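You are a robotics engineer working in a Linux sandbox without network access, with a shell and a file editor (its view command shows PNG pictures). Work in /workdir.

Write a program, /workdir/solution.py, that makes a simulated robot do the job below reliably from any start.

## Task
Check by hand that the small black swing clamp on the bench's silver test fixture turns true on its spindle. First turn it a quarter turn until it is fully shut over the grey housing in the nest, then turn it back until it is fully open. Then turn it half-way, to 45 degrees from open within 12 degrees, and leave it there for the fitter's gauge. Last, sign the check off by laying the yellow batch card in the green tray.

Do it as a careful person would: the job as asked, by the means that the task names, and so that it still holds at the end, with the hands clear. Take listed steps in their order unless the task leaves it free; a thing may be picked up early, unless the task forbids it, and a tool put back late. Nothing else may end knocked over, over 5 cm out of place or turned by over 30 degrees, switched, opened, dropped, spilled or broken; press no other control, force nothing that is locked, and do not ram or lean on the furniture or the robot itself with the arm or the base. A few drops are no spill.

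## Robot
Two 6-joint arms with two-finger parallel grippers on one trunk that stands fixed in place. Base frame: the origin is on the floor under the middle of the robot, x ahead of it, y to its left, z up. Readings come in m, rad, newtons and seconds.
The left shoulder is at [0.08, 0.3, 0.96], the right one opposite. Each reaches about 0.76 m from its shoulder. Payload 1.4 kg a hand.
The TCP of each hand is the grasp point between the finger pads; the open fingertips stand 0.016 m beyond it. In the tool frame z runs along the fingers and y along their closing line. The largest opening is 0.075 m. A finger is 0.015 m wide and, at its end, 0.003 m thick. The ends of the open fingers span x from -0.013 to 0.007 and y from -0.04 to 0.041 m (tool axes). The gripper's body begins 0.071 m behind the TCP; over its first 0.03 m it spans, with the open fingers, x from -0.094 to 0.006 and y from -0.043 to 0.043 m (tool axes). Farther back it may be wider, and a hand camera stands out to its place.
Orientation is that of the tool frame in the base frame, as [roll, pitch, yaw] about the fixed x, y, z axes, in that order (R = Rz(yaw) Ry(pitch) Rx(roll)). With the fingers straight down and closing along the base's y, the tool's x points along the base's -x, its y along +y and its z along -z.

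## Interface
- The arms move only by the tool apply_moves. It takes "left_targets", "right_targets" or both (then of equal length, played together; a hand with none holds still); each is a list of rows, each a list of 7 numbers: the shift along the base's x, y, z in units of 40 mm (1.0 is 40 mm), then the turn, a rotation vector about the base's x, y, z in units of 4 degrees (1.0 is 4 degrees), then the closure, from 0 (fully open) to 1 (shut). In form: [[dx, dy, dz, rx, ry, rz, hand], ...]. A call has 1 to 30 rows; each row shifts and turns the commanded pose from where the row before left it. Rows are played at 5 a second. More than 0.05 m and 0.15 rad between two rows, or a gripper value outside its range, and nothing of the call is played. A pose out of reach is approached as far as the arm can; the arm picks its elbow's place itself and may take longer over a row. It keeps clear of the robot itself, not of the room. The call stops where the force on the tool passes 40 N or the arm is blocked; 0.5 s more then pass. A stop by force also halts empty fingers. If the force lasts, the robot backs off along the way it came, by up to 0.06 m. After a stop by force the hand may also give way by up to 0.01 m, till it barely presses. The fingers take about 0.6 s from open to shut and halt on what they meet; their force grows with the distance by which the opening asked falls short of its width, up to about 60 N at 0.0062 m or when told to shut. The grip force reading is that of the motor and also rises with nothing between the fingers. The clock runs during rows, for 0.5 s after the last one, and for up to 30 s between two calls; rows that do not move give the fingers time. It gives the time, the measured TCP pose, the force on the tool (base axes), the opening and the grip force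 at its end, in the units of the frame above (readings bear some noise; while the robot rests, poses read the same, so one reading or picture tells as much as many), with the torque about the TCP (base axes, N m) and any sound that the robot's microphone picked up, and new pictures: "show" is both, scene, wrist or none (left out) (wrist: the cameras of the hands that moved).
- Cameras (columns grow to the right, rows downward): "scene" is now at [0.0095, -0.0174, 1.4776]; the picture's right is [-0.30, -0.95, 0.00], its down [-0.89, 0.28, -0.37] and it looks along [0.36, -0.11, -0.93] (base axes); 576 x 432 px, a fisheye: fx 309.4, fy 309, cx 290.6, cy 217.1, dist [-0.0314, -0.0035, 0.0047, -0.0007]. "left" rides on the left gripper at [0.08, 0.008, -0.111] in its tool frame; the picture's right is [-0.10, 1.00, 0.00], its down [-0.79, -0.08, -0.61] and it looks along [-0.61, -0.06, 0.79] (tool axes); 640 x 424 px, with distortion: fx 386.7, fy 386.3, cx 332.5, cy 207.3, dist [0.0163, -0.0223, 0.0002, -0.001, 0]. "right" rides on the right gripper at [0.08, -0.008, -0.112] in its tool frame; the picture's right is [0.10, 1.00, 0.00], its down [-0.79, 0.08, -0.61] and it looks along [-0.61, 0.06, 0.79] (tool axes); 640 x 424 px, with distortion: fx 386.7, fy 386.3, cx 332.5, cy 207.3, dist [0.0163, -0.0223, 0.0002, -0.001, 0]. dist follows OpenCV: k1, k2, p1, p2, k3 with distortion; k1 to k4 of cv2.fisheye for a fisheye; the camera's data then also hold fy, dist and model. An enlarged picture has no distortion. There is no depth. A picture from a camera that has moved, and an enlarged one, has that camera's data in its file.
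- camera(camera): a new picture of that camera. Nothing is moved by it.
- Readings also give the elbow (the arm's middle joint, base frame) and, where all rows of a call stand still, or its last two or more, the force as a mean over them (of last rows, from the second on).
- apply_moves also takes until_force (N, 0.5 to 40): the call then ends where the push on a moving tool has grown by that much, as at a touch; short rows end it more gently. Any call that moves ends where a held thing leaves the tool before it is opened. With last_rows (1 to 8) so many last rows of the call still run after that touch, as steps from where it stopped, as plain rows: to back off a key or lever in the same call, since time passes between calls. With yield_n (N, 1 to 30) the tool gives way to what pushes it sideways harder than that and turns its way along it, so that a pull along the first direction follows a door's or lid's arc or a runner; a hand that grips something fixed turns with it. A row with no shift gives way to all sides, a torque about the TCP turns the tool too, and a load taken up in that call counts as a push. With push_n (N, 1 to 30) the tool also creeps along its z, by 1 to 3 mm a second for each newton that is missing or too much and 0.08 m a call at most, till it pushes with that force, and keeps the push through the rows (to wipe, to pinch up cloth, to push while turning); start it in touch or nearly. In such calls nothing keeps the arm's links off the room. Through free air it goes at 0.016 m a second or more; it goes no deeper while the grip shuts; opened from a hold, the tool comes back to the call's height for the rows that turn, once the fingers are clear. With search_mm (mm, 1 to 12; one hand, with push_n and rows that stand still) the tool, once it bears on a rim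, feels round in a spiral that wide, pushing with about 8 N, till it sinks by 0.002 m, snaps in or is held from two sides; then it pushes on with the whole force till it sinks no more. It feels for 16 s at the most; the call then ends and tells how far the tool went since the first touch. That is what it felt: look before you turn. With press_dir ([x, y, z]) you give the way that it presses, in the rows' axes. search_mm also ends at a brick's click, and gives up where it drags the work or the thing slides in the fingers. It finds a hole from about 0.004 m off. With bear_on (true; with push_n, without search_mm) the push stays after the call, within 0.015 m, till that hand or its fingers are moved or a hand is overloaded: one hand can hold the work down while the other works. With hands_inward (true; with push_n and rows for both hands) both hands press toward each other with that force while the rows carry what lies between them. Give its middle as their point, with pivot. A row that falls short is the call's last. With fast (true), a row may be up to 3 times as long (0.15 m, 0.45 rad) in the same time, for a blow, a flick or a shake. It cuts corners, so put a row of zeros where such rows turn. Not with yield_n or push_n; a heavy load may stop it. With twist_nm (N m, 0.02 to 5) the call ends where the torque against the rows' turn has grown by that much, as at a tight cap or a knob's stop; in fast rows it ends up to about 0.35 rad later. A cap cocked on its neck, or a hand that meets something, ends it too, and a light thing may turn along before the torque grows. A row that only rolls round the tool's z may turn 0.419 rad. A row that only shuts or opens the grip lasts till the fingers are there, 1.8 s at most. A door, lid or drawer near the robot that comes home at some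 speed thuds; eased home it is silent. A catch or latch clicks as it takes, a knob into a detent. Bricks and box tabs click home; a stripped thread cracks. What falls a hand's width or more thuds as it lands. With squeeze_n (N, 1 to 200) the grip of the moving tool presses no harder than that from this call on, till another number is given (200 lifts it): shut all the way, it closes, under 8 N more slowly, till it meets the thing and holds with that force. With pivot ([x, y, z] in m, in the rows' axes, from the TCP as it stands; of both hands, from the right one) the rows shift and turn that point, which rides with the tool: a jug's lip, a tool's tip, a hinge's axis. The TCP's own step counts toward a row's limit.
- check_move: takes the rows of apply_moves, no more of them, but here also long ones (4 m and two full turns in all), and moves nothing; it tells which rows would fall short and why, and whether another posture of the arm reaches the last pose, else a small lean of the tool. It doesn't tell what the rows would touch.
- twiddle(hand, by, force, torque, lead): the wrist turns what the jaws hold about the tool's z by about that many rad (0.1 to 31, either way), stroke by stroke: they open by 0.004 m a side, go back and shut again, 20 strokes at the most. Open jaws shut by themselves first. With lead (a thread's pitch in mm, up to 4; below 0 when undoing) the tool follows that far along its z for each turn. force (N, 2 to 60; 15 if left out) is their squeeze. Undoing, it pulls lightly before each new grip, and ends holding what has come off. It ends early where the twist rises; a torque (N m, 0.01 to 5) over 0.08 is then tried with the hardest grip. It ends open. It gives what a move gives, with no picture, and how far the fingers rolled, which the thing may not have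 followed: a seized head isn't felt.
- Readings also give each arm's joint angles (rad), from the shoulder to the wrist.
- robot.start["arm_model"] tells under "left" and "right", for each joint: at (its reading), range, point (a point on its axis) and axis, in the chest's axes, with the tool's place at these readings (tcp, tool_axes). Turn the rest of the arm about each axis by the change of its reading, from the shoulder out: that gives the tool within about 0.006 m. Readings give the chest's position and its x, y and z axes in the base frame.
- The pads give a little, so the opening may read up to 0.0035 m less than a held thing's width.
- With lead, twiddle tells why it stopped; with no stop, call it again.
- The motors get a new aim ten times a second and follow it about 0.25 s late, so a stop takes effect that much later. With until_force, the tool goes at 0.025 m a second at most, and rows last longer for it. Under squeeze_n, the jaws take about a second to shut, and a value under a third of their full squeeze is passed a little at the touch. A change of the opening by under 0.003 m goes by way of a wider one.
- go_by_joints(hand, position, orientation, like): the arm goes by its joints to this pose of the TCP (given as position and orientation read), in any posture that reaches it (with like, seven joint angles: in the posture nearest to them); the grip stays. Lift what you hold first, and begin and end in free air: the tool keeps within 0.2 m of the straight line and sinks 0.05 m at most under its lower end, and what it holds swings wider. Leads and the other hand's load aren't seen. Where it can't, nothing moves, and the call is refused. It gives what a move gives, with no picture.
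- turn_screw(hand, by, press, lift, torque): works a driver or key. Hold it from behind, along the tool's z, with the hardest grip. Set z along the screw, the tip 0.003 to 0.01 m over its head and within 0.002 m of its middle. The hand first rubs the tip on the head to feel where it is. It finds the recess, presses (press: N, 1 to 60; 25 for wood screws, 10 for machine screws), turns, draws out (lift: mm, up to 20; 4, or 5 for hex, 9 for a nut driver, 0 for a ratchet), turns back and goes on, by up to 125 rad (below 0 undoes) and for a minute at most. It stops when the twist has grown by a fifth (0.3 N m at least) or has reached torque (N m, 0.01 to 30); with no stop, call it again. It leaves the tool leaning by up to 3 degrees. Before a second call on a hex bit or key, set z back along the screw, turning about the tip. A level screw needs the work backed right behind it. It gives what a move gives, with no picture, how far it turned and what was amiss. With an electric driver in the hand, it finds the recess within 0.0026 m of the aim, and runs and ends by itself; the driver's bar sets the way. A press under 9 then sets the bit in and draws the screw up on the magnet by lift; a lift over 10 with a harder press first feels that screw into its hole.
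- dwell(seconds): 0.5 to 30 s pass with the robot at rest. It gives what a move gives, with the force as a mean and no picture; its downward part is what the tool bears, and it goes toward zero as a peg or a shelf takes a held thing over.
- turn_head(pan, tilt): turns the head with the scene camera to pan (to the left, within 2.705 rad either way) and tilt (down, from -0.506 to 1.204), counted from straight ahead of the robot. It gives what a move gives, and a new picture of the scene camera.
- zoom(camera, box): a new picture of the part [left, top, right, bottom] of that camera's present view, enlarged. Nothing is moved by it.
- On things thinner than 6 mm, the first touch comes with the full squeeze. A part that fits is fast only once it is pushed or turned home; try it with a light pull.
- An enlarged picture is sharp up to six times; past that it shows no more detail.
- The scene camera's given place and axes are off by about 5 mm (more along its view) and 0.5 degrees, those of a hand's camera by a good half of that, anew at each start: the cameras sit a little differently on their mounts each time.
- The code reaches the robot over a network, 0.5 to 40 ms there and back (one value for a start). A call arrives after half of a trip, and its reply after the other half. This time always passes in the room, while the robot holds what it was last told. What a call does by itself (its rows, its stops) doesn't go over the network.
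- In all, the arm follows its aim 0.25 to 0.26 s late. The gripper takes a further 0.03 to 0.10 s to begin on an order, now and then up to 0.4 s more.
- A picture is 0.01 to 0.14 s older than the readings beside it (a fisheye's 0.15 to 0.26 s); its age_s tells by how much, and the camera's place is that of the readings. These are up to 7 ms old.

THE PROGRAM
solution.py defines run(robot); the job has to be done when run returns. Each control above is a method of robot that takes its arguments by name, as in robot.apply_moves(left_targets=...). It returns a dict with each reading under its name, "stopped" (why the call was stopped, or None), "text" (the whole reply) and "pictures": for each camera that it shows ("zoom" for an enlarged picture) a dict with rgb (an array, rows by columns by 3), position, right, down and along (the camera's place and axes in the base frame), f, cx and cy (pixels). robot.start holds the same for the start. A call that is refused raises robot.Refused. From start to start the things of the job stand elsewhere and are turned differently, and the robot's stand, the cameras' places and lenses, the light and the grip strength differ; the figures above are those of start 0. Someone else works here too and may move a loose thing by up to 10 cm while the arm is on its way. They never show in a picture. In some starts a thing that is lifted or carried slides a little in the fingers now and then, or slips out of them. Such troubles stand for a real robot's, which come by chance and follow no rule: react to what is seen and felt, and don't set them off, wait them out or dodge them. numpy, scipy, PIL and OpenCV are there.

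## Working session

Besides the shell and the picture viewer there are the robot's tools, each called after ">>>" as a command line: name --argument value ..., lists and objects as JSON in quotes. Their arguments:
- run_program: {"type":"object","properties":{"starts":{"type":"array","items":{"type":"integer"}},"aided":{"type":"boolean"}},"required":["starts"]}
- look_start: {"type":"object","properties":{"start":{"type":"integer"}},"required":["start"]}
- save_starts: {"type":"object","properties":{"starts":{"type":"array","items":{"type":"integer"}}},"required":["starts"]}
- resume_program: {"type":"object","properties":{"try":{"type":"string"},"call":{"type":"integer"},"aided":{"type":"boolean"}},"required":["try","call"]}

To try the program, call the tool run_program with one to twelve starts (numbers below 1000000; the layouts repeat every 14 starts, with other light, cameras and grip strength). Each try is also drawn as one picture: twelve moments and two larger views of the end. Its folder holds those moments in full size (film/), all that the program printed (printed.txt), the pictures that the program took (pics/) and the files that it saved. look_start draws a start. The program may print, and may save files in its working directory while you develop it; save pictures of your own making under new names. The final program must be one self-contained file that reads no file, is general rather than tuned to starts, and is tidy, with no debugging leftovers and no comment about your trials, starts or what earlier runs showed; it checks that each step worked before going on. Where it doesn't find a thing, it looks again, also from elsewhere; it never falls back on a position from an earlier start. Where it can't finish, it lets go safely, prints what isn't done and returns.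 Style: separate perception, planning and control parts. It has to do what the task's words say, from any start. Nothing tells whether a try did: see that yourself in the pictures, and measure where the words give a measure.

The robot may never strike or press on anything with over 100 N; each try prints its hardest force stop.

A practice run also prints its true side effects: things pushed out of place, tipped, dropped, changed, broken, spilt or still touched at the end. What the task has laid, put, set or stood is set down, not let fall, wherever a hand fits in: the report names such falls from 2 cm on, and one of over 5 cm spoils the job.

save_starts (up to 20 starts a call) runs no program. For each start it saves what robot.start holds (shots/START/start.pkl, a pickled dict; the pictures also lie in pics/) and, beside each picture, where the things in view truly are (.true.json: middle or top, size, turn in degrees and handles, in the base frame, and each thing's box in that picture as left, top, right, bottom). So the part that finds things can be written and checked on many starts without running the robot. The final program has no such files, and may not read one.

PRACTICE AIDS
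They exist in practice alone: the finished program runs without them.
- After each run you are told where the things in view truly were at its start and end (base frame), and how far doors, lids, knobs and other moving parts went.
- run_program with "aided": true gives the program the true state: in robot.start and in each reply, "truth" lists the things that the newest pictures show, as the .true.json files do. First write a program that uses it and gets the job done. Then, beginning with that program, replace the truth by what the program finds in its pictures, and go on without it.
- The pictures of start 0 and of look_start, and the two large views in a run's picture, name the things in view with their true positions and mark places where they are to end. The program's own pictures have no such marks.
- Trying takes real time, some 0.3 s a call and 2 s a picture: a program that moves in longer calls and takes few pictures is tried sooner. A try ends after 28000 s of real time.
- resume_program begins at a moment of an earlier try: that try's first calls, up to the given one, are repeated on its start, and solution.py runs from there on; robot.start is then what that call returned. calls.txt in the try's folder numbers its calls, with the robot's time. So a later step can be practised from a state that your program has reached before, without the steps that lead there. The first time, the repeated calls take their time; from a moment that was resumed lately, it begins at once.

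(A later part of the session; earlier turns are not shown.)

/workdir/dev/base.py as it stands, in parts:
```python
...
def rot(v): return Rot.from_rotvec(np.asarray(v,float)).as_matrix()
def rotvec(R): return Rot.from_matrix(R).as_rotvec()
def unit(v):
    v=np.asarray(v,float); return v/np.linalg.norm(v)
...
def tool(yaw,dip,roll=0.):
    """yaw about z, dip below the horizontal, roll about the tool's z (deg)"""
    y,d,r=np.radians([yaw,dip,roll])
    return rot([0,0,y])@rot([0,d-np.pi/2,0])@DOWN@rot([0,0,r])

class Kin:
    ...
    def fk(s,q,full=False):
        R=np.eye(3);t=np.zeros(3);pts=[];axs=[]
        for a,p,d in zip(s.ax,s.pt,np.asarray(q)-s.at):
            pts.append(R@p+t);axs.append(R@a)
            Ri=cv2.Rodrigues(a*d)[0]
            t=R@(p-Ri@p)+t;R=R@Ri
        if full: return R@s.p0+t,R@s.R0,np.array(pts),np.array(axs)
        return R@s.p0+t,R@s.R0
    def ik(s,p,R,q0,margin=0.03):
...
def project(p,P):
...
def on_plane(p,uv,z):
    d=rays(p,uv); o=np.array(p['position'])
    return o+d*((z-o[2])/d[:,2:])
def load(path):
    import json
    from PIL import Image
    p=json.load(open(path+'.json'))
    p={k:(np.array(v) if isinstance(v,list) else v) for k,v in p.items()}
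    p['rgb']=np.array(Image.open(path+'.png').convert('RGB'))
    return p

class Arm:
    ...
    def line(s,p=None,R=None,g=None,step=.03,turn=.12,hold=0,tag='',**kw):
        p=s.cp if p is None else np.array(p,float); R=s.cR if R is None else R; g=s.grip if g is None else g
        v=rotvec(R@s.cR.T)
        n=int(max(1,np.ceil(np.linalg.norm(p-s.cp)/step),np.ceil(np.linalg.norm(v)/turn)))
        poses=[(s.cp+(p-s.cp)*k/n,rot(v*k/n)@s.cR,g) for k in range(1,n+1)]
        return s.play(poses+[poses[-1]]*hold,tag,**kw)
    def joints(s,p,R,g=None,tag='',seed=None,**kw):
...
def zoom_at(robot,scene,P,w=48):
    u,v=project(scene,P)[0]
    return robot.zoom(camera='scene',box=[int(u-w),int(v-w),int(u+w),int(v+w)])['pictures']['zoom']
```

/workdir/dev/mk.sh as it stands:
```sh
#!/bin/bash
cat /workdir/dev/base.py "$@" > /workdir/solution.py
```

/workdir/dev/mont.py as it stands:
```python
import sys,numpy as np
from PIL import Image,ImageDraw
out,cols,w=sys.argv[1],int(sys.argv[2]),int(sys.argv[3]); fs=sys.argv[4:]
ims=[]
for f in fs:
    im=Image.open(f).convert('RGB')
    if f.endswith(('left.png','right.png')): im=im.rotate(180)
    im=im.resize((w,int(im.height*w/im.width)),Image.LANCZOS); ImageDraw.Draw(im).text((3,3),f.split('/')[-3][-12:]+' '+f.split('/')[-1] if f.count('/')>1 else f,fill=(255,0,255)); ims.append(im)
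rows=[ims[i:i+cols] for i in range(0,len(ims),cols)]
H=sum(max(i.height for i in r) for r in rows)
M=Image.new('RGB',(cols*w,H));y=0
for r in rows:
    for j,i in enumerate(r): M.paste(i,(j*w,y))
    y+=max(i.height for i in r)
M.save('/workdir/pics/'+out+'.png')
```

```bash
cd /workdir/runs/007_start12/pics; ls *.png | tr '\n' ' '; python3 /workdir/dev/mont.py a 3 520 $(ls *left.png | tail -4 | head -3) *zoom.png
```

```text
000_left.png 000_right.png 000_scene.png 001_scene.png 002_left.png 003_left.png 004_left.png 006_zoom.png 007_left.png 008_left.png 009_zoom.png 010_left.png 012_zoom.png 
```

View /workdir/pics/a.png

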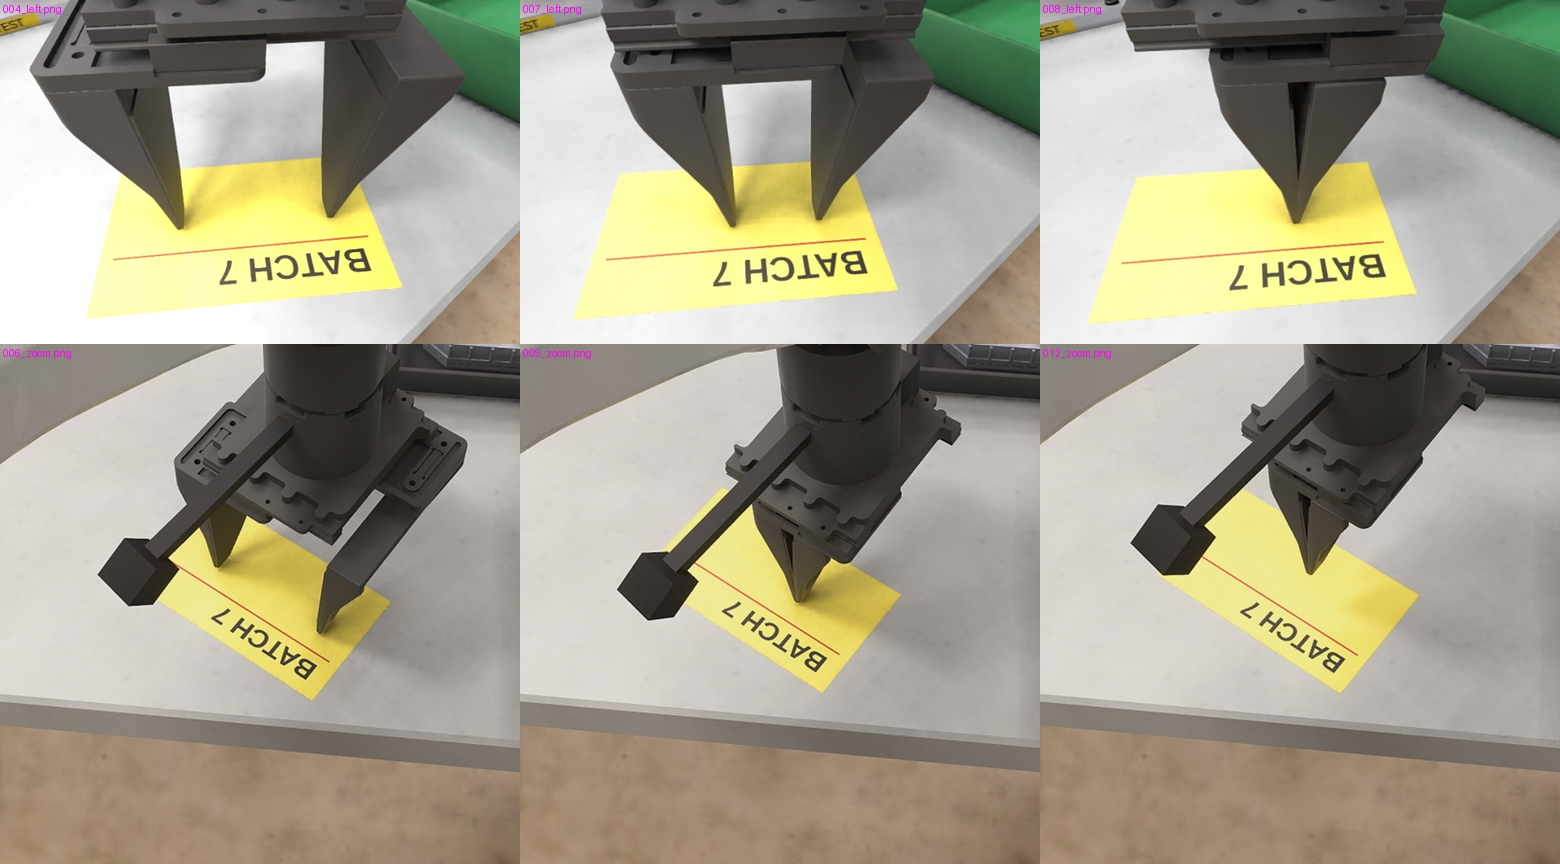

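```bash
cd /workdir/dev; cat > t5.py <<'EOF'
from base import *
p=load('../shots/0/pics/000_scene')
for z in (.89,.85,.8):
    print(z,np.round(on_plane(p,[[260,256],[95,306],[440,210],[108,411],[478,302],[150,345],[412,268]],z)[:,:2],3).tolist())
p=load('../shots/8/pics/000_scene')
for z in (.89,.85,.8):
    print(z,np.round(on_plane(p,[[280,312],[100,303],[478,295],[98,410],[482,402],[145,357],[432,355]],z)[:,:2],3).tolist())
EOF
python3 t5.py
cat > e5.py <<'EOF'
def run(robot):
    th={t['name']:t for t in robot.start['truth']}
    c=np.array(th['batch card']['centre']); yaw=th['batch card']['yaw']
    L=Arm(robot,'left');L.card=1
    sc=robot.turn_head(pan=0.1,tilt=0.95)['pictures']['scene']
    R=tool(0,90)
    L.joints(c+[0,0,.04],R,g=1,tag='pre')
    for k in range(9):
        L.line(L.cp-[0,0,.005],hold=1,tag='dn')
    c0=L.cp.copy()
    L.line(c0+[0,.02,0],step=.005,hold=1,tag='drag',show='wrist')
    L.line(c0+[0,.04,0],step=.005,hold=1,tag='drag',show='wrist')
    L.line(R=tool(-30,90),turn=.05,hold=1,tag='turn',show='wrist')
    L.line(R=tool(-59,90),turn=.05,hold=1,tag='turn',show='wrist')
    L.line(c0+[-.03,.04,0],step=.005,hold=1,tag='drag',show='wrist')
    L.line(c0+[-.06,.04,0],step=.005,hold=1,tag='drag',show='wrist')
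    L.line(L.cp+[0,0,.06],step=.01,tag='lift',show='wrist')
    L.line(L.cp+[0,.15,.03],tag='away',show='wrist')
    zoom_at(robot,sc,c+[-.06,.04,0],60)
EOF
./mk.sh fit.py e5.py
```

```text
0.89 [[0.175, -0.006], [0.163, 0.386], [0.151, -0.417], [-0.074, 0.417], [-0.076, -0.417], [0.056, 0.263], [0.054, -0.292]]
0.85 [[0.186, -0.005], [0.173, 0.413], [0.161, -0.444], [-0.08, 0.446], [-0.082, -0.445], [0.059, 0.282], [0.057, -0.311]]
0.8 [[0.2, -0.004], [0.186, 0.447], [0.173, -0.478], [-0.087, 0.483], [-0.09, -0.479], [0.063, 0.306], [0.06, -0.334]]
0.89 [[0.173, 0.016], [0.172, 0.429], [0.172, -0.435], [-0.077, 0.407], [-0.076, -0.403], [0.064, 0.294], [0.056, -0.289]]
0.85 [[0.183, 0.017], [0.182, 0.458], [0.182, -0.464], [-0.084, 0.434], [-0.083, -0.43], [0.067, 0.313], [0.058, -0.309]]
0.8 [[0.195, 0.018], [0.194, 0.494], [0.194, -0.5], [-0.092, 0.469], [-0.092, -0.464], [0.07, 0.338], [0.061, -0.333]]
```

>>> run_program --starts '[12]' --aided true

```text
start 12: the program ran to its end; ended at 29 s after 20 calls; force stops 0; side effects: none; picture: runs/008_start12/film.png
truly, at the start (base frame, m): test fixture clamp middle [0.738, 0.137, 1.064], turned to 0.0 degrees (shut 90.0, open 0.0); batch card middle [0.4, 0.052, 0.88], turned 59.0 degrees; green pass tray middle [0.394, -0.25, 0.902], turned -89.0 degrees; terminal block middle [0.583, 0.3, 0.893], turned -87.0 degrees; terminal block middle [0.578, 0.21, 0.893], turned -114.0 degrees; switch housing middle [0.648, 0.45, 0.892], turned -87.0 degrees
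truly, at the end (base frame, m): test fixture clamp middle [0.738, 0.137, 1.064], turned to 0.0 degrees (shut 90.0, open 0.0); batch card middle [0.372, 0.088, 0.88], turned 59.0 degrees; green pass tray middle [0.394, -0.25, 0.902], turned -89.0 degrees; terminal block middle [0.578, 0.21, 0.893], turned -114.0 degrees; terminal block middle [0.583, 0.3, 0.893], turned -87.0 degrees; terminal block middle [0.603, -0.066, 0.905], turned -90.0 degrees; switch housing middle [0.615, -0.088, 0.896], turned -90.0 degrees
truly, parts that move: test fixture clamp turns from 90 (shut) to 0 (open) degrees: 0 at the start, 0 to 0 on the way, 0 at the end; test fixture tilting table turns from 0 (shut) to 65 (open) degrees: 0 at the start, 0 to 0 on the way, 0 at the end
 [-1.5 -0.8  4.8] [-0.5  0.1 -0.2] F [ 2.9 -2.5  2.2] T [0.02, 0.04, -0.04] w 0.0 39.9    ang 0.0 card [0.4, 0.052, 0.88] 59.0 0
dn t7.5 p [0.3991 0.0505 0.9064] err [-0.9 -1.5  6.4] [-0.6 -0.1 -0.2] F [0.2 1.  1. ] T [-0.03, 0.06, -0.03] w 0.0 39.6    ang 0.0 card [0.4, 0.052, 0.88] 59.0 0
dn t8.4 p [0.4001 0.0503 0.9015] err [ 0.1 -1.7  6.5] [-0.6 -0.2 -0.1] F [-0.3 -0.1  1.3] T [-0.03, 0.05, -0.01] w 0.0 39.9    ang 0.0 card [0.4, 0.052, 0.88] 59.0 0
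dn t9.3 p [0.3995 0.0507 0.8983] err [-0.5 -1.3  8.3] [-0.6 -0.1 -0.1] F [ 0.6 -1.2  4. ] T [-0.01, 0.05, -0.04] w 0.0 39.9    ang 0.0 card [0.4, 0.052, 0.88] 59.0 0
dn t10.3 p [0.3994 0.0507 0.8981] err [-0.6 -1.3 13.1] [-0.7 -0.2 -0.1] F [ 4.  -3.2  7.2] T [0.04, 0.01, -0.01] w 0.0 40.3    ang 0.0 card [0.4, 0.052, 0.88] 59.0 0
dn t11.2 p [0.3998 0.0512 0.8978] err [-0.2 -0.8 17.8] [-0.9 -0.5 -0. ] F [ 2.1 -1.6  7.1] T [-0.02, -0.13, 0.06] w 0.0 40.0    ang 0.0 card [0.4, 0.052, 0.88] 59.0 0
dn t12.1 p [0.3996 0.0507 0.8973] err [-0.4 -1.3 22.3] [-1.  -0.8 -0.1] F [ 3.6 -2.6 11. ] T [-0.01, -0.08, 0.0] w 0.0 40.3    ang 0.0 card [0.4, 0.052, 0.88] 59.0 0
drag t13.7 p [0.4005 0.0533 0.897 ] err [  0.5 -18.7  22. ] [-4.2 -1.3  0.2] F [ 2.4 -5.3  9.5] T [0.12, 0.01, 0.05] w 0.0 39.5    ang 0.0 card [0.4, 0.052, 0.88] 59.0 0
drag t15.4 p [0.4029 0.0637 0.8967] err [  2.9 -28.3  21.7] [-6.3 -1.7  0.3] F [ 3.6 -5.6  7.2] T [-0.01, -0.07, 0.09] w 0.0 39.7    ang 0.0 card [0.402, 0.061, 0.88] 60.0 0
turn t18.4 p [0.4032 0.0718 0.8969] err [  3.2 -20.2  21.9] [-5.6 -1.9  0.5] F [-3.2  0.8  6.8] T [-0.2, -0.04, 0.11] w 0.0 40.0    ang 0.0 card [0.404, 0.071, 0.88] 59.0 0
turn t21.3 p [0.4036 0.0748 0.8962] err [  3.6 -17.2  21.2] [-4.6 -1.9  0.1] F [ 4.5 -6.4  9.4] T [0.01, -0.01, 0.1] w 0.0 39.9    ang 0.0 card [0.406, 0.075, 0.88] 59.0 0
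drag t23.4 p [0.3987 0.0742 0.8953] err [ 28.7 -17.8  20.3] [-5.2 -7.2 -0.8] F [ 5.7 -3.4  8.6] T [-0.06, -0.05, -0.06] w 0.0 40.1    ang 0.0 card [0.406, 0.076, 0.88] 59.0 0
drag t25.4 p [0.3752 0.0789 0.8955] err [ 35.2 -13.1  20.5] [-3.8 -8.5 -0.7] F [ 7.4 -1.7  9.2] T [-0.07, -0.11, -0.05] w 0.0 40.1    ang 0.0 card [0.385, 0.081, 0.88] 59.0 0
lift t27.3 p [0.3407 0.0937 0.9312] err [ 0.7  1.7 -3.8] [ 0.7  0.2 -0.2] F [ 0.4  0.9 -2.3] T [0.03, -0.09, -0.04] w 0.0 40.0    ang 0.0 card [0.372, 0.088, 0.88] 59.0 0
away t29.1 p [0.3427 0.2423 0.9653] err [2.7 0.3 0.3] [ 0.4 -0.4  0.1] F [ 4.6 -2.8  1.9] T [0.06, -0.05, 0.03] w 0.0 40.1    ang 0.0 card [0.372, 0.088, 0.88] 59.0 0
```

```bash
cd /workdir/dev; cat > t6.py <<'EOF'
from base import *
s=pickle.load(open('../shots/0/start.pkl','rb'))
k=Kin(s,'right')
body=np.array([(x,y,z) for x in(-.094,.006) for y in(-.045,.045) for z in(-.071,-.101)])
cam=np.array([(.08+a,-.008+b,-.112+c) for a in(-.014,.014) for b in(-.014,.014) for c in(-.014,.014)])
def clear(P):
    d1=np.where((P[:,0]>.32)|(P[:,2]>.88),np.hypot(np.maximum(.32-P[:,0],0),np.maximum(P[:,2]-.88,0))-np.where((P[:,0]>.32)&(P[:,2]<.88),.01,0),.32-P[:,0])
    d2=np.hypot(np.maximum(P[:,0]-.175,0),np.maximum(P[:,2]-.892,0))
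    return d1.min(),d2.min()
for y in (-.08,.05,.18):
  for roll in (90,-90):
    print('y',y,'roll',roll,'toolx at yaw0',np.round(tool(0,0,roll)[:,0]))
    for dip in (15,25,35):
        o=''
        for yaw in (0,20,40,60,80):
            R=tool(yaw,dip,roll);p=np.array([.297,y,.88])
            q,e=k.ik(p,R,np.array([.8,.5,2,0,1.57,np.sign(roll)*-1.]))
            if e>1e-3: o+='%22s'%'-';continue
            _,_,pts,_=k.fk(q,True)
            a=p+R@[-.043,0,-.167]
            ax=np.array([a+(pts[3]-a)*t for t in(0,.5,1,1.4)])
            b=clear(np.vstack([body,cam])@R.T+p); w=clear(ax)
            o+='  m%.2f b%3.0f t%3.0f w%3.0f'%(np.minimum(q-k.lim[:,0],k.lim[:,1]-q).min(),b[0]*1e3,b[1]*1e3,w[1]*1e3-35)
        print('  dip',dip,o)
EOF
python3 t6.py
```

```text
y -0.08 roll 90 toolx at yaw0 [-0.  1. -0.]
  dip 15                      -                     -                     -  m0.10 b-10 t  0 w 23  m0.37 b-10 t  7 w 72
  dip 25                      -                     -                     -  m0.18 b-10 t  9 w 60  m0.46 b-10 t 16 w109
  dip 35                      -  m0.14 b 70 t 20 w 49  m0.15 b 27 t 26 w 60  m0.30 b  4 t 26 w 89  m0.56 b  4 t 29 w129
y -0.08 roll -90 toolx at yaw0 [-0. -1. -0.]
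  dip 15   m0.35 b101 t 13 w -4  m0.18 b 84 t  0 w -4                     -                     -  m0.03 b 20 t 10 w 17
  dip 25   m0.50 b 98 t 11 w 24  m0.25 b 85 t  0 w 24  m0.05 b 49 t  0 w 24                     -                     -
  dip 35   m0.65 b 95 t 16 w 49  m0.37 b 86 t  9 w 49  m0.18 b 58 t  0 w 49  m0.13 b 51 t  0 w 50                     -
y 0.05 roll 90 toolx at yaw0 [-0.  1. -0.]
  dip 15                      -  m0.21 b 66 t  0 w -4  m0.15 b 24 t  0 w  6  m0.20 b-10 t  0 w 23  m0.43 b-10 t  7 w 54
  dip 25                      -  m0.07 b 69 t  9 w 24  m0.37 b 26 t  9 w 33  m0.45 b-10 t  9 w 61  m0.63 b-10 t 16 w 97
  dip 35                      -                     -  m0.34 b 27 t 26 w 60  m0.56 b  4 t 26 w 89  m0.75 b  4 t 29 w127
y 0.05 roll -90 toolx at yaw0 [-0. -1. -0.]
  dip 15   m0.29 b101 t 13 w -4  m0.57 b 84 t  0 w -4  m0.31 b 41 t  0 w -4  m0.15 b 20 t  0 w -4  m0.20 b 20 t 10 w 16
  dip 25   m0.45 b 98 t 11 w 24  m0.68 b 85 t  0 w 24  m0.54 b 49 t  0 w 24  m0.40 b 36 t  0 w 24  m0.26 b 32 t 10 w 44
  dip 35   m0.62 b 95 t 16 w 49  m0.80 b 86 t  9 w 49  m0.66 b 58 t  0 w 49  m0.52 b 51 t  0 w 50  m0.20 b 32 t 14 w 66
y 0.18 roll 90 toolx at yaw0 [-0.  1. -0.]
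  dip 15                      -  m0.13 b 66 t  0 w -4  m0.35 b 24 t  0 w  6  m0.47 b-10 t  0 w 29  m0.59 b-10 t  7 w 62
  dip 25                      -                     -  m0.28 b 26 t  9 w 33  m0.50 b-10 t  9 w 65  m0.71 b-10 t 16 w100
  dip 35                      -                     -  m0.22 b 27 t 26 w 60  m0.50 b  4 t 26 w 89  m0.78 b  4 t 29 w128
y 0.18 roll -90 toolx at yaw0 [-0. -1. -0.]
  dip 15   m0.26 b101 t 13 w -4  m0.52 b 84 t  0 w -4  m0.68 b 41 t  0 w -4  m0.50 b 20 t  0 w -4  m0.41 b 20 t 10 w 19
  dip 25   m0.43 b 98 t 11 w 24  m0.63 b 85 t  0 w 24  m0.80 b 49 t  0 w 24  m0.58 b 36 t  0 w 24  m0.37 b 32 t 10 w 44
  dip 35   m0.54 b 95 t 16 w 49  m0.76 b 86 t  9 w 49  m0.89 b 58 t  0 w 49  m0.60 b 51 t  0 w 50  m0.33 b 32 t 14 w 66
```

```bash
cd /workdir/dev; cat > e6.py <<'EOF'
def card(L):
    return {t['name']:t for t in L.r['truth']}['batch card']
def run(robot):
    th={t['name']:t for t in robot.start['truth']}
    c=np.array(th['batch card']['centre']); yaw=th['batch card']['yaw']
    L=Arm(robot,'left');L.card=1;A=Arm(robot,'right');A.card=1
    sc=robot.turn_head(pan=0.1,tilt=0.95)['pictures']['scene']
    R=tool(-35,80)
    L.joints(c+[.02,0,.04],R,g=1,tag='pre')
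    L.line(c+[.02,0,.002],step=.005,hold=1,tag='dn')
    for k in range(12):
        x=card(L)['centre'][0]
        if x<.345: break
        L.line(L.cp+[-min(.03,x-.341),0,0],step=.005,hold=1,tag='drag')
    L.line(np.r_[L.p[:2],L.cp[2]],step=.005,hold=1,tag='relax')
    L.line(L.cp+[0,0,.06],step=.01,tag='lift',show='wrist')
    L.line(L.cp+[0,.2,.06],tag='away',show='wrist')
    zoom_at(robot,sc,c+[-.06,.0,0],60)
    k=card(L); c=np.array(k['centre']); a=np.radians(k['yaw'])
    cs=np.array([c+rot([0,0,a])@[i*.0635,j*.038,0] for i in(-1,1) for j in(-1,1)])
    tip=cs[cs[:,0].argmin()]; print('tip',tip)
    g=tip+unit(c-tip)*.025; g[0]=.32-.012
    R=tool(10,32,-90)
    tgt=g-R[:,2]*.016
    A.joints([.33,-.2,1.02],tool(10,50,-45),tag='via')
    A.joints(tgt-R[:,2]*.05,R,g=.4,tag='pre',show='both')
    A.line(A.cp+(tgt-R[:,2]*.05-A.p),tag='fix',hold=1,show='wrist')
    zoom_at(robot,sc,g,60)
    A.line(A.cp+(tgt-A.p),step=.005,tag='in',hold=1)
    A.line(A.cp+(tgt-A.p),step=.005,tag='in',hold=1,show='wrist')
    A.line(g=1,hold=6,squeeze_n=15,tag='shut',show='wrist')
    zoom_at(robot,sc,g,60)
    A.line(A.cp+[0,0,.04],step=.005,tag='up',hold=1,show='wrist')
    A.line(A.cp+[.03,0,.05],step=.005,tag='up',hold=1,show='wrist')
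    zoom_at(robot,sc,A.p,60)
EOF
./mk.sh fit.py e6.py
```

```text
(no output)
```

>>> run_program --starts '[12]' --aided true

```text
start 12: the program ran to its end; ended at 38 s after 22 calls; force stops 0; side effects: card tipped; card on the floor; card was dropped, not set down; batch card was let fall 88 cm into its place; picture: runs/009_start12/film.png
truly, at the start (base frame, m): test fixture clamp middle [0.738, 0.137, 1.064], turned to 0.0 degrees (shut 90.0, open 0.0); batch card middle [0.4, 0.052, 0.88], turned 59.0 degrees; green pass tray middle [0.394, -0.25, 0.902], turned -89.0 degrees; terminal block middle [0.583, 0.3, 0.893], turned -87.0 degrees; terminal block middle [0.578, 0.21, 0.893], turned -114.0 degrees; switch housing middle [0.648, 0.45, 0.892], turned -87.0 degrees
truly, at the end (base frame, m): test fixture clamp middle [0.738, 0.137, 1.064], turned to 0.0 degrees (shut 90.0, open 0.0); batch card middle [0.241, 0.31, 0.0], turned -150.0 degrees; green pass tray middle [0.394, -0.25, 0.902], turned -89.0 degrees; terminal block middle [0.578, 0.21, 0.893], turned -114.0 degrees; terminal block middle [0.583, 0.3, 0.893], turned -87.0 degrees; terminal block middle [0.603, -0.066, 0.905], turned -90.0 degrees; switch housing middle [0.615, -0.088, 0.896], turned -90.0 degrees; terminal block middle [0.602, -0.211, 0.905], turned -87.0 degrees; switch housing middle [0.615, -0.232, 0.896], turned -87.0 degrees; black parts tray middle [0.668, -0.16, 0.891], turned -90.0 degrees; switch housing middle [0.648, 0.45, 0.892], turned -87.0 degrees; test fixture clamp spindle middle [0.738, 0.152, 1.044], slid to 0.0 (shut 0.0, open 0.008); switch housing middle [0.721, -0.088, 0.896], turned -92.0 degrees; test fixture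 clamp pad middle [0.738, 0.108, 1.051], slid to -0.0 (shut 0.0, open 0.003); switch housing middle [0.721, -0.232, 0.896], turned -87.0 degrees; terminal block middle [0.792, 0.182, 1.04], turned -90.0 degrees
truly, parts that move: test fixture clamp turns from 90 (shut) to 0 (open) degrees: 0 at the start, 0 to 0 on the way, 0 at the end; test fixture tilting table turns from 0 (shut) to 65 (open) degrees: 0 at the start, 0 to 0 on the way, 0 at the end; test fixture clamp spindle slides from 0 (shut) to 8 (open) mm: 0 at the start, 0 to 0 on the way, 0 at the end; test fixture clamp pad slides from 0 (shut) to 3 (open) mm: -0 at the start, -0 to -0 on the way, -0 at the end
04, -0.003, 0.88] 56.0 0
drag t10.4 p [0.382  0.046  0.8957] err [22.  -6.  13.7] [-2.1 -5.   0.2] F [ 4.9 -1.4  4.7] T [0.0, -0.12, -0.04] w 0.0 40.4    ang 0.0 card [0.375, -0.006, 0.88] 55.0 0
drag t12.5 p [0.3525 0.0441 0.8955] err [22.5 -7.9 13.5] [-2.4 -5.3  0.3] F [ 4.3 -2.4  5.7] T [-0.01, -0.14, -0.06] w 0.0 39.9    ang 0.0 card [0.345, -0.008, 0.88] 55.0 0
drag t13.5 p [0.349  0.0434 0.8957] err [23.  -8.6 13.7] [-2.4 -5.4  0.2] F [ 4.8 -1.7  5.3] T [-0.04, -0.16, -0.06] w 0.0 40.5    ang 0.0 card [0.342, -0.009, 0.88] 55.0 0
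relax t15.2 p [0.3515 0.0438 0.8962] err [ 2.5  0.4 14.2] [-0.4 -2.3  0.1] F [-3.3  3.   4.5] T [0.04, -0.04, 0.04] w 0.0 40.2    ang 0.0 card [0.342, -0.009, 0.88] 55.0 0
lift t16.9 p [0.3485 0.0449 0.9371] err [-0.5  1.5 -4.9] [ 0.6 -0.2 -0.1] F [-3.4  2.7 -3.1] T [-0.01, -0.04, 0.0] w 0.0 40.2    ang 0.0 card [0.341, -0.009, 0.88] 55.0 0
away t18.9 p [0.3489 0.2444 0.998 ] err [-0.1  1.  -4. ] [0.4 0.2 0.2] F [ 0.5 -1.5 -1. ] T [0.01, -0.09, 0.07] w 0.0 40.3    ang 0.0 card [0.341, -0.009, 0.88] 55.0 0
tip [ 0.27345012 -0.03922025  0.88      ]
via t21.5 p [ 0.3286 -0.1993  1.019 ] err [-1.4  0.7 -1. ] [0.2 0.5 0.3] F [3.1 1.6 3.6] T [-0.03, 0.09, 0.12] w 0.0749 0.2    ang 0.0 card [0.341, -0.009, 0.88] 55.0 0
pre t23.4 p [ 0.2534 -0.0378  0.9166] err [0.5 0.9 1.6] [1.  0.4 0. ] F [-0.3 -1.5  2.4] T [-0.05, 0.1, 0.03] w 0.0451 0.1    ang 0.0 card [0.341, -0.009, 0.88] 55.0 0
fix t24.4 p [ 0.2531 -0.0374  0.9151] err [0.7 2.3 1.8] [1.  0.4 0. ] F [-0.4 -0.2  2.1] T [-0.01, 0.03, 0.04] w 0.0451 0.0    ang 0.0 card [0.341, -0.009, 0.88] 55.0 0
in t27.1 p [ 0.2944 -0.0337  0.8899] err [ 0.5 -0.1  3.2] [ 0.7 -0.4 -0.2] F [-0.8  0.3  1.1] T [-0.04, -0.02, -0.07] w 0.0451 0.0    ang 0.0 card [0.259, 0.055, 0.329] 74.0 133
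in t28.1 p [ 0.2945 -0.0337  0.8869] err [ 0.4 -2.4  1.6] [ 0.2 -0.3 -0.2] F [-1.4 -1.8  1.5] T [-0.03, -0.04, -0.04] w 0.0451 0.0  {'heard': 'thud'}  ang 0.0 card [0.241, 0.31, 0.0] -150.0 180
shut t32.4 p [ 0.2947 -0.0318  0.8855] err [ 0.6 -0.5  0.2] [ 0.3 -0.1  0.1] F [-0.4 -2.1  0. ] T [0.06, 0.02, 0.02] w 0.0 0.1    ang 0.0 card [0.241, 0.31, 0.0] -150.0 180
up t35.0 p [ 0.2939 -0.0325  0.9194] err [-0.2 -1.2 -5.9] [-0.9  0.3  0.3] F [ 1.1  0.  -2.9] T [0.06, 0.01, 0.04] w 0.0 0.1    ang 0.0 card [0.241, 0.31, 0.0] -150.0 180
up t38.1 p [ 0.3237 -0.0326  0.9691] err [-0.4 -1.3 -6.2] [-0.6 -0.2 -0.2] F [-0.7 -0.3 -2.2] T [0.05, -0.05, -0.06] w 0.0 0.0    ang 0.0 sp 0.0000 card [0.241, 0.31, 0.0] -150.0 180
```

```bash
cd /workdir/runs/009_start12; head -3 printed.txt | cut -c1-220; cd pics; ls *.png | tr '\n' ' '; python3 /workdir/dev/mont.py a 2 640 $(ls *zoom.png | head -2) $(ls *right.png | head -4 | tail -2)
```

```text
pre t3.8 p [0.4154 0.0524 0.9233] err [-4.6  0.4  3.3] [-0.3  0.2 -0.3] F [-5.1  3.  -0.2] T [-0.02, 0.09, -0.05] w 0.0 40.3    ang 0.0 card [0.409, 0.006, 0.88] 56.0 0
dn t6.1 p [0.4196 0.0505 0.8961] err [-0.4 -1.5 14.1] [-0.8 -0.5 -0.2] F [ 5.2 -3.9  7.8] T [0.06, 0.04, 0.01] w 0.0 40.1    ang 0.0 card [0.41, -0.002, 0.88] 56.0 0
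drag t8.3 p [0.4108 0.0477 0.8954] err [20.8 -4.3 13.4] [-1.7 -4.9  0.1] F [ 4.8 -1.3  5.2] T [0.0, -0.1, -0.06] w 0.0 40.2    ang 0.0 card [0.404, -0.003, 0.88] 56.0 0
000_left.png 000_right.png 000_scene.png 001_scene.png 011_left.png 012_left.png 014_zoom.png 016_right.png 016_scene.png 017_right.png 018_zoom.png 020_right.png 021_right.png 023_zoom.png 024_right.png 025_right.png 027_zoom.png 
```

View /workdir/pics/a.png

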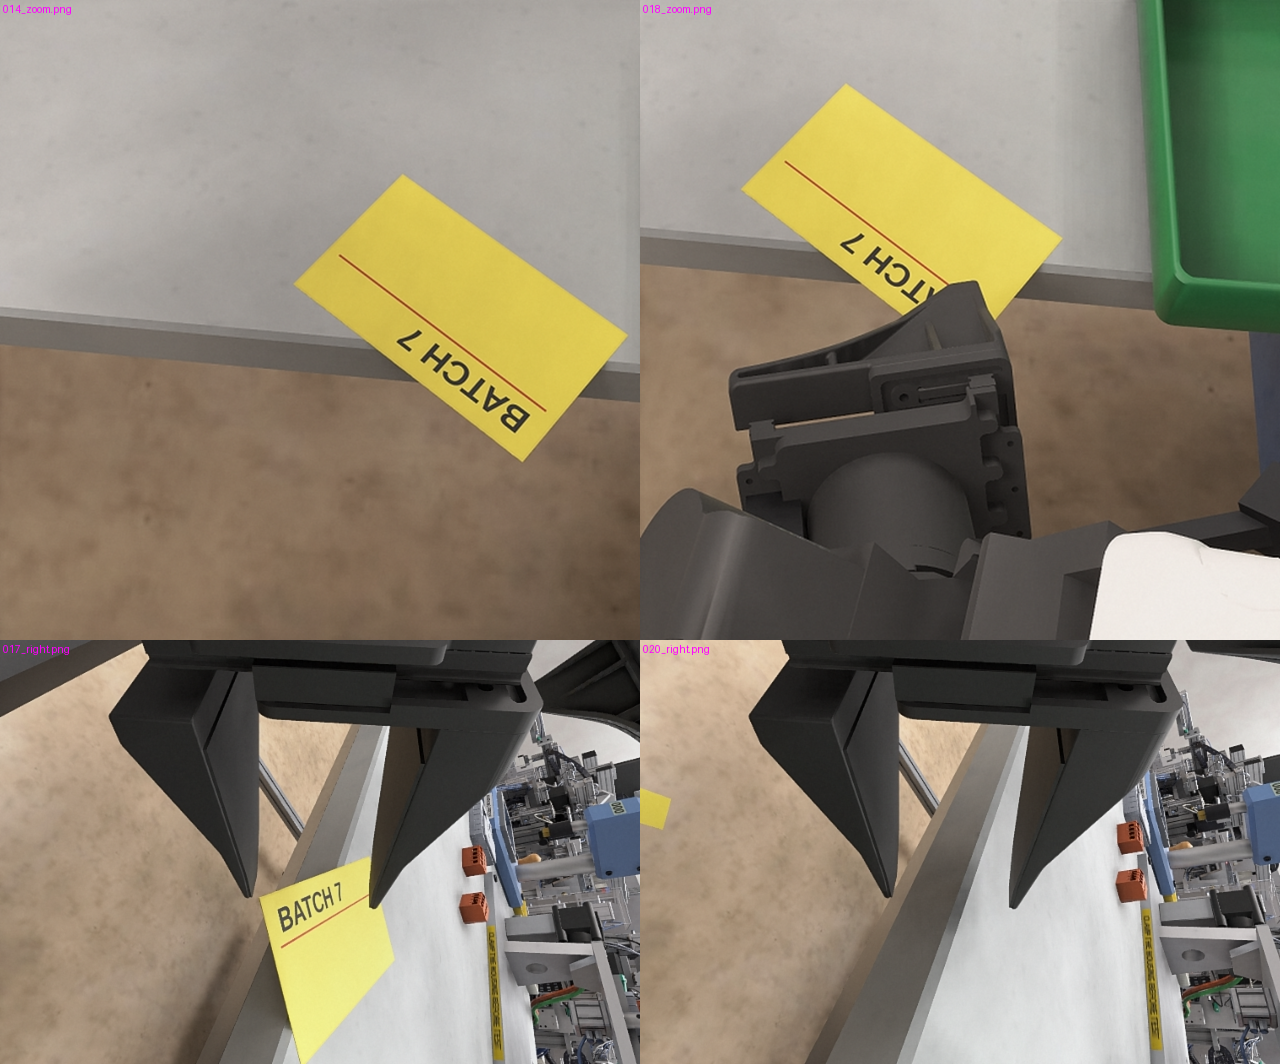

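```bash
cd /workdir/dev; cat > t7.py <<'EOF'
from base import *
p=load('../runs/009_start12/pics/014_zoom'); k=p['rgb'].shape[0]/640
C=on_plane(p,np.array([[402,175],[627,335],[522,461],[294,284]])*k,.88); print(C.round(4),C.mean(0),np.linalg.norm(C-np.roll(C,1,0),axis=1))
print(on_plane(p,np.array([[10,309],[300,334]])*k,.88).round(4))
print(p['rgb'][int(300*k):int(355*k),10].mean(1).round().astype(int).tolist())
# fingertips in the start pictures
from PIL import Image
ims=[]
for side in('left','right'):
  for i in (0,2,10,11,12,14):
    s=pickle.load(open(f'../shots/{i}/start.pkl','rb')); p=s['pictures'][side]
    R=Rot.from_euler('xyz',s[side+'_orientation']).as_matrix(); t=np.array(s[side+'_position'])
    im=cv2.resize(p['rgb'],None,fx=3,fy=3,interpolation=cv2.INTER_CUBIC)
    for sg in(-1,1):
        for P in ([.007,sg*.0375,.016],[-.013,sg*.0375,.016],[.007,sg*.0405,.016],[0,sg*.0375,0]):
            u,v=project(p,t+R@P)[0]*3+1; cv2.circle(im,(int(u),int(v)),3,(255,0,0),-1)
    if i in(0,2,10): ims.append(np.hstack([im[400:640,620:820],im[400:640,1240:1440]]))
    if i==0: print(side,np.round((p['position']-t)@R,4))
Image.fromarray(np.vstack([np.hstack(ims[:3]),np.hstack(ims[3:])])).save('../pics/a.png')
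EOF
python3 t7.py
cat > e7.py <<'EOF'
def run(robot):
    A=Arm(robot,'right')
    A.joints([.30,-.05,1.0],tool(10,30,-90),g=.3,tag='via')
    for dip in (30,22,15):
      for y in (-.05,.1):
        R=tool(10,dip,-90)
        v=np.degrees(rotvec(R@A.cR.T))/4
        rows=[[*((np.array([.31,y,.894])-A.cp)/.04),*v,.3]]+[[-.125,0,0,0,0,0,.3]]*16
        print(dip,y,robot.check_move(right_targets=[[float(a) for a in r] for r in rows])['text'])
EOF
./mk.sh fit.py e7.py
```

```text
[[ 0.4128  0.0248  0.88  ]
 [ 0.3412 -0.0791  0.88  ]
 [ 0.2794 -0.036   0.88  ]
 [ 0.3514  0.0676  0.88  ]] [ 0.3462064  -0.00565479  0.88      ] [0.07490399 0.12613078 0.07529408 0.12611439]
[[0.3267 0.1899 0.88  ]
 [0.3275 0.062  0.88  ]]
[185, 187, 186, 185, 186, 189, 179, 156, 147, 151, 150, 151, 151, 154, 154, 128, 106, 108, 109, 109, 108, 109, 108, 109, 109, 107, 108, 107, 107, 108, 108, 108, 107, 108, 108, 107, 107, 107, 107, 105, 107, 116, 116, 114, 111, 111, 113, 114, 112]
left [ 0.0795  0.007  -0.1125]
right [ 0.0822 -0.008  -0.112 ]
```

View /workdir/pics/a.png

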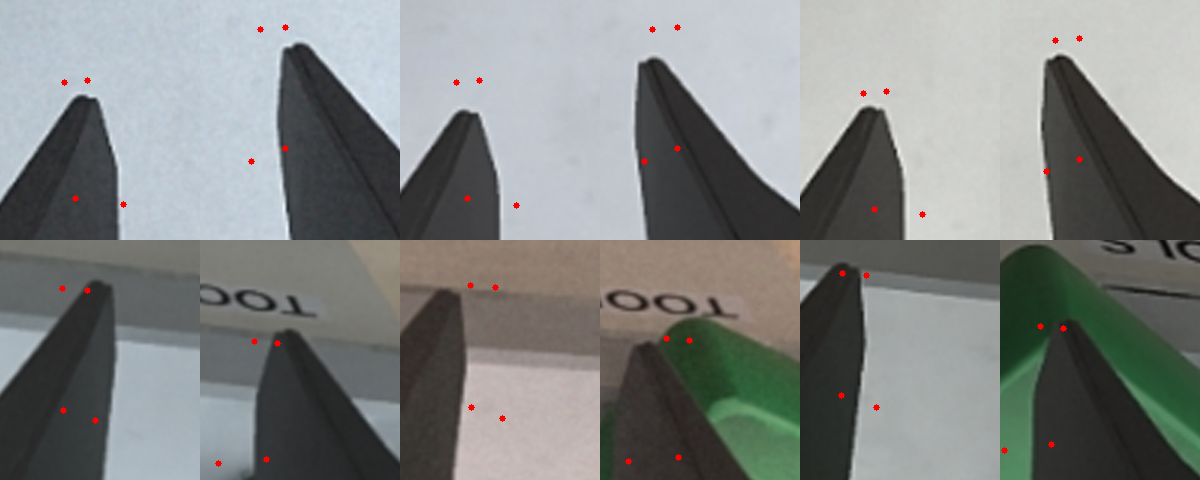

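>>> run_program --starts '[12]'

```text
start 12: the program ran to its end; ended at 4 s after 7 calls; force stops 0; side effects: none; picture: runs/010_start12/film.png
truly, at the start (base frame, m): test fixture clamp middle [0.738, 0.137, 1.064], turned to 0.0 degrees (shut 90.0, open 0.0); batch card middle [0.4, 0.052, 0.88], turned 59.0 degrees; green pass tray middle [0.394, -0.25, 0.902], turned -89.0 degrees; terminal block middle [0.583, 0.3, 0.893], turned -87.0 degrees; terminal block middle [0.578, 0.21, 0.893], turned -114.0 degrees; switch housing middle [0.648, 0.45, 0.892], turned -87.0 degrees
truly, at the end (base frame, m): test fixture clamp middle [0.738, 0.137, 1.064], turned to 0.0 degrees (shut 90.0, open 0.0); batch card middle [0.4, 0.052, 0.88], turned 59.0 degrees; green pass tray middle [0.394, -0.25, 0.902], turned -89.0 degrees; terminal block middle [0.603, -0.066, 0.905], turned -90.0 degrees; terminal block middle [0.583, 0.3, 0.893], turned -87.0 degrees; terminal block middle [0.578, 0.21, 0.893], turned -114.0 degrees; switch housing middle [0.615, -0.088, 0.896], turned -90.0 degrees; terminal block middle [0.602, -0.211, 0.905], turned -87.0 degrees; switch housing middle [0.615, -0.232, 0.896], turned -87.0 degrees; black parts tray middle [0.668, -0.16, 0.891], turned -90.0 degrees; switch housing middle [0.648, 0.45, 0.892], turned -87.0 degrees; switch housing middle [0.721, -0.088, 0.896], turned -92.0 degrees
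truly, parts that move: test fixture clamp turns from 90 (shut) to 0 (open) degrees: 0 at the start, 0 to 0 on the way, 0 at the end
via t4.2 p [ 0.2998 -0.0482  0.996 ] err [-0.2  1.8 -4. ] [-0.1  0.5 -0.1] F [0.7 2.4 1.5] T [0.01, 0.12, 0.06] w 0.0528 0.1   
30 -0.05 every row is in reach
30 0.1 every row is in reach
22 -0.05 every row is in reach
22 0.1 every row is in reach
15 -0.05 right hand would fall short: row 15, 16, 17 (row 15: the arm would meet the robot's body; short by 0.006 m and 0.0 rad; no clear posture reaches the last pose from here; it does with the tool turned by [-0.087, 0.175, -0.175] rad about the base axes)
15 0.1 right hand would fall short: row 15, 16, 17 (row 15: the arm would meet the robot's body; short by 0.006 m and 0.0 rad; no clear posture reaches the last pose from here; it does with the tool turned by [-0.052, 0.262, 0.0] rad about the base axes)
```

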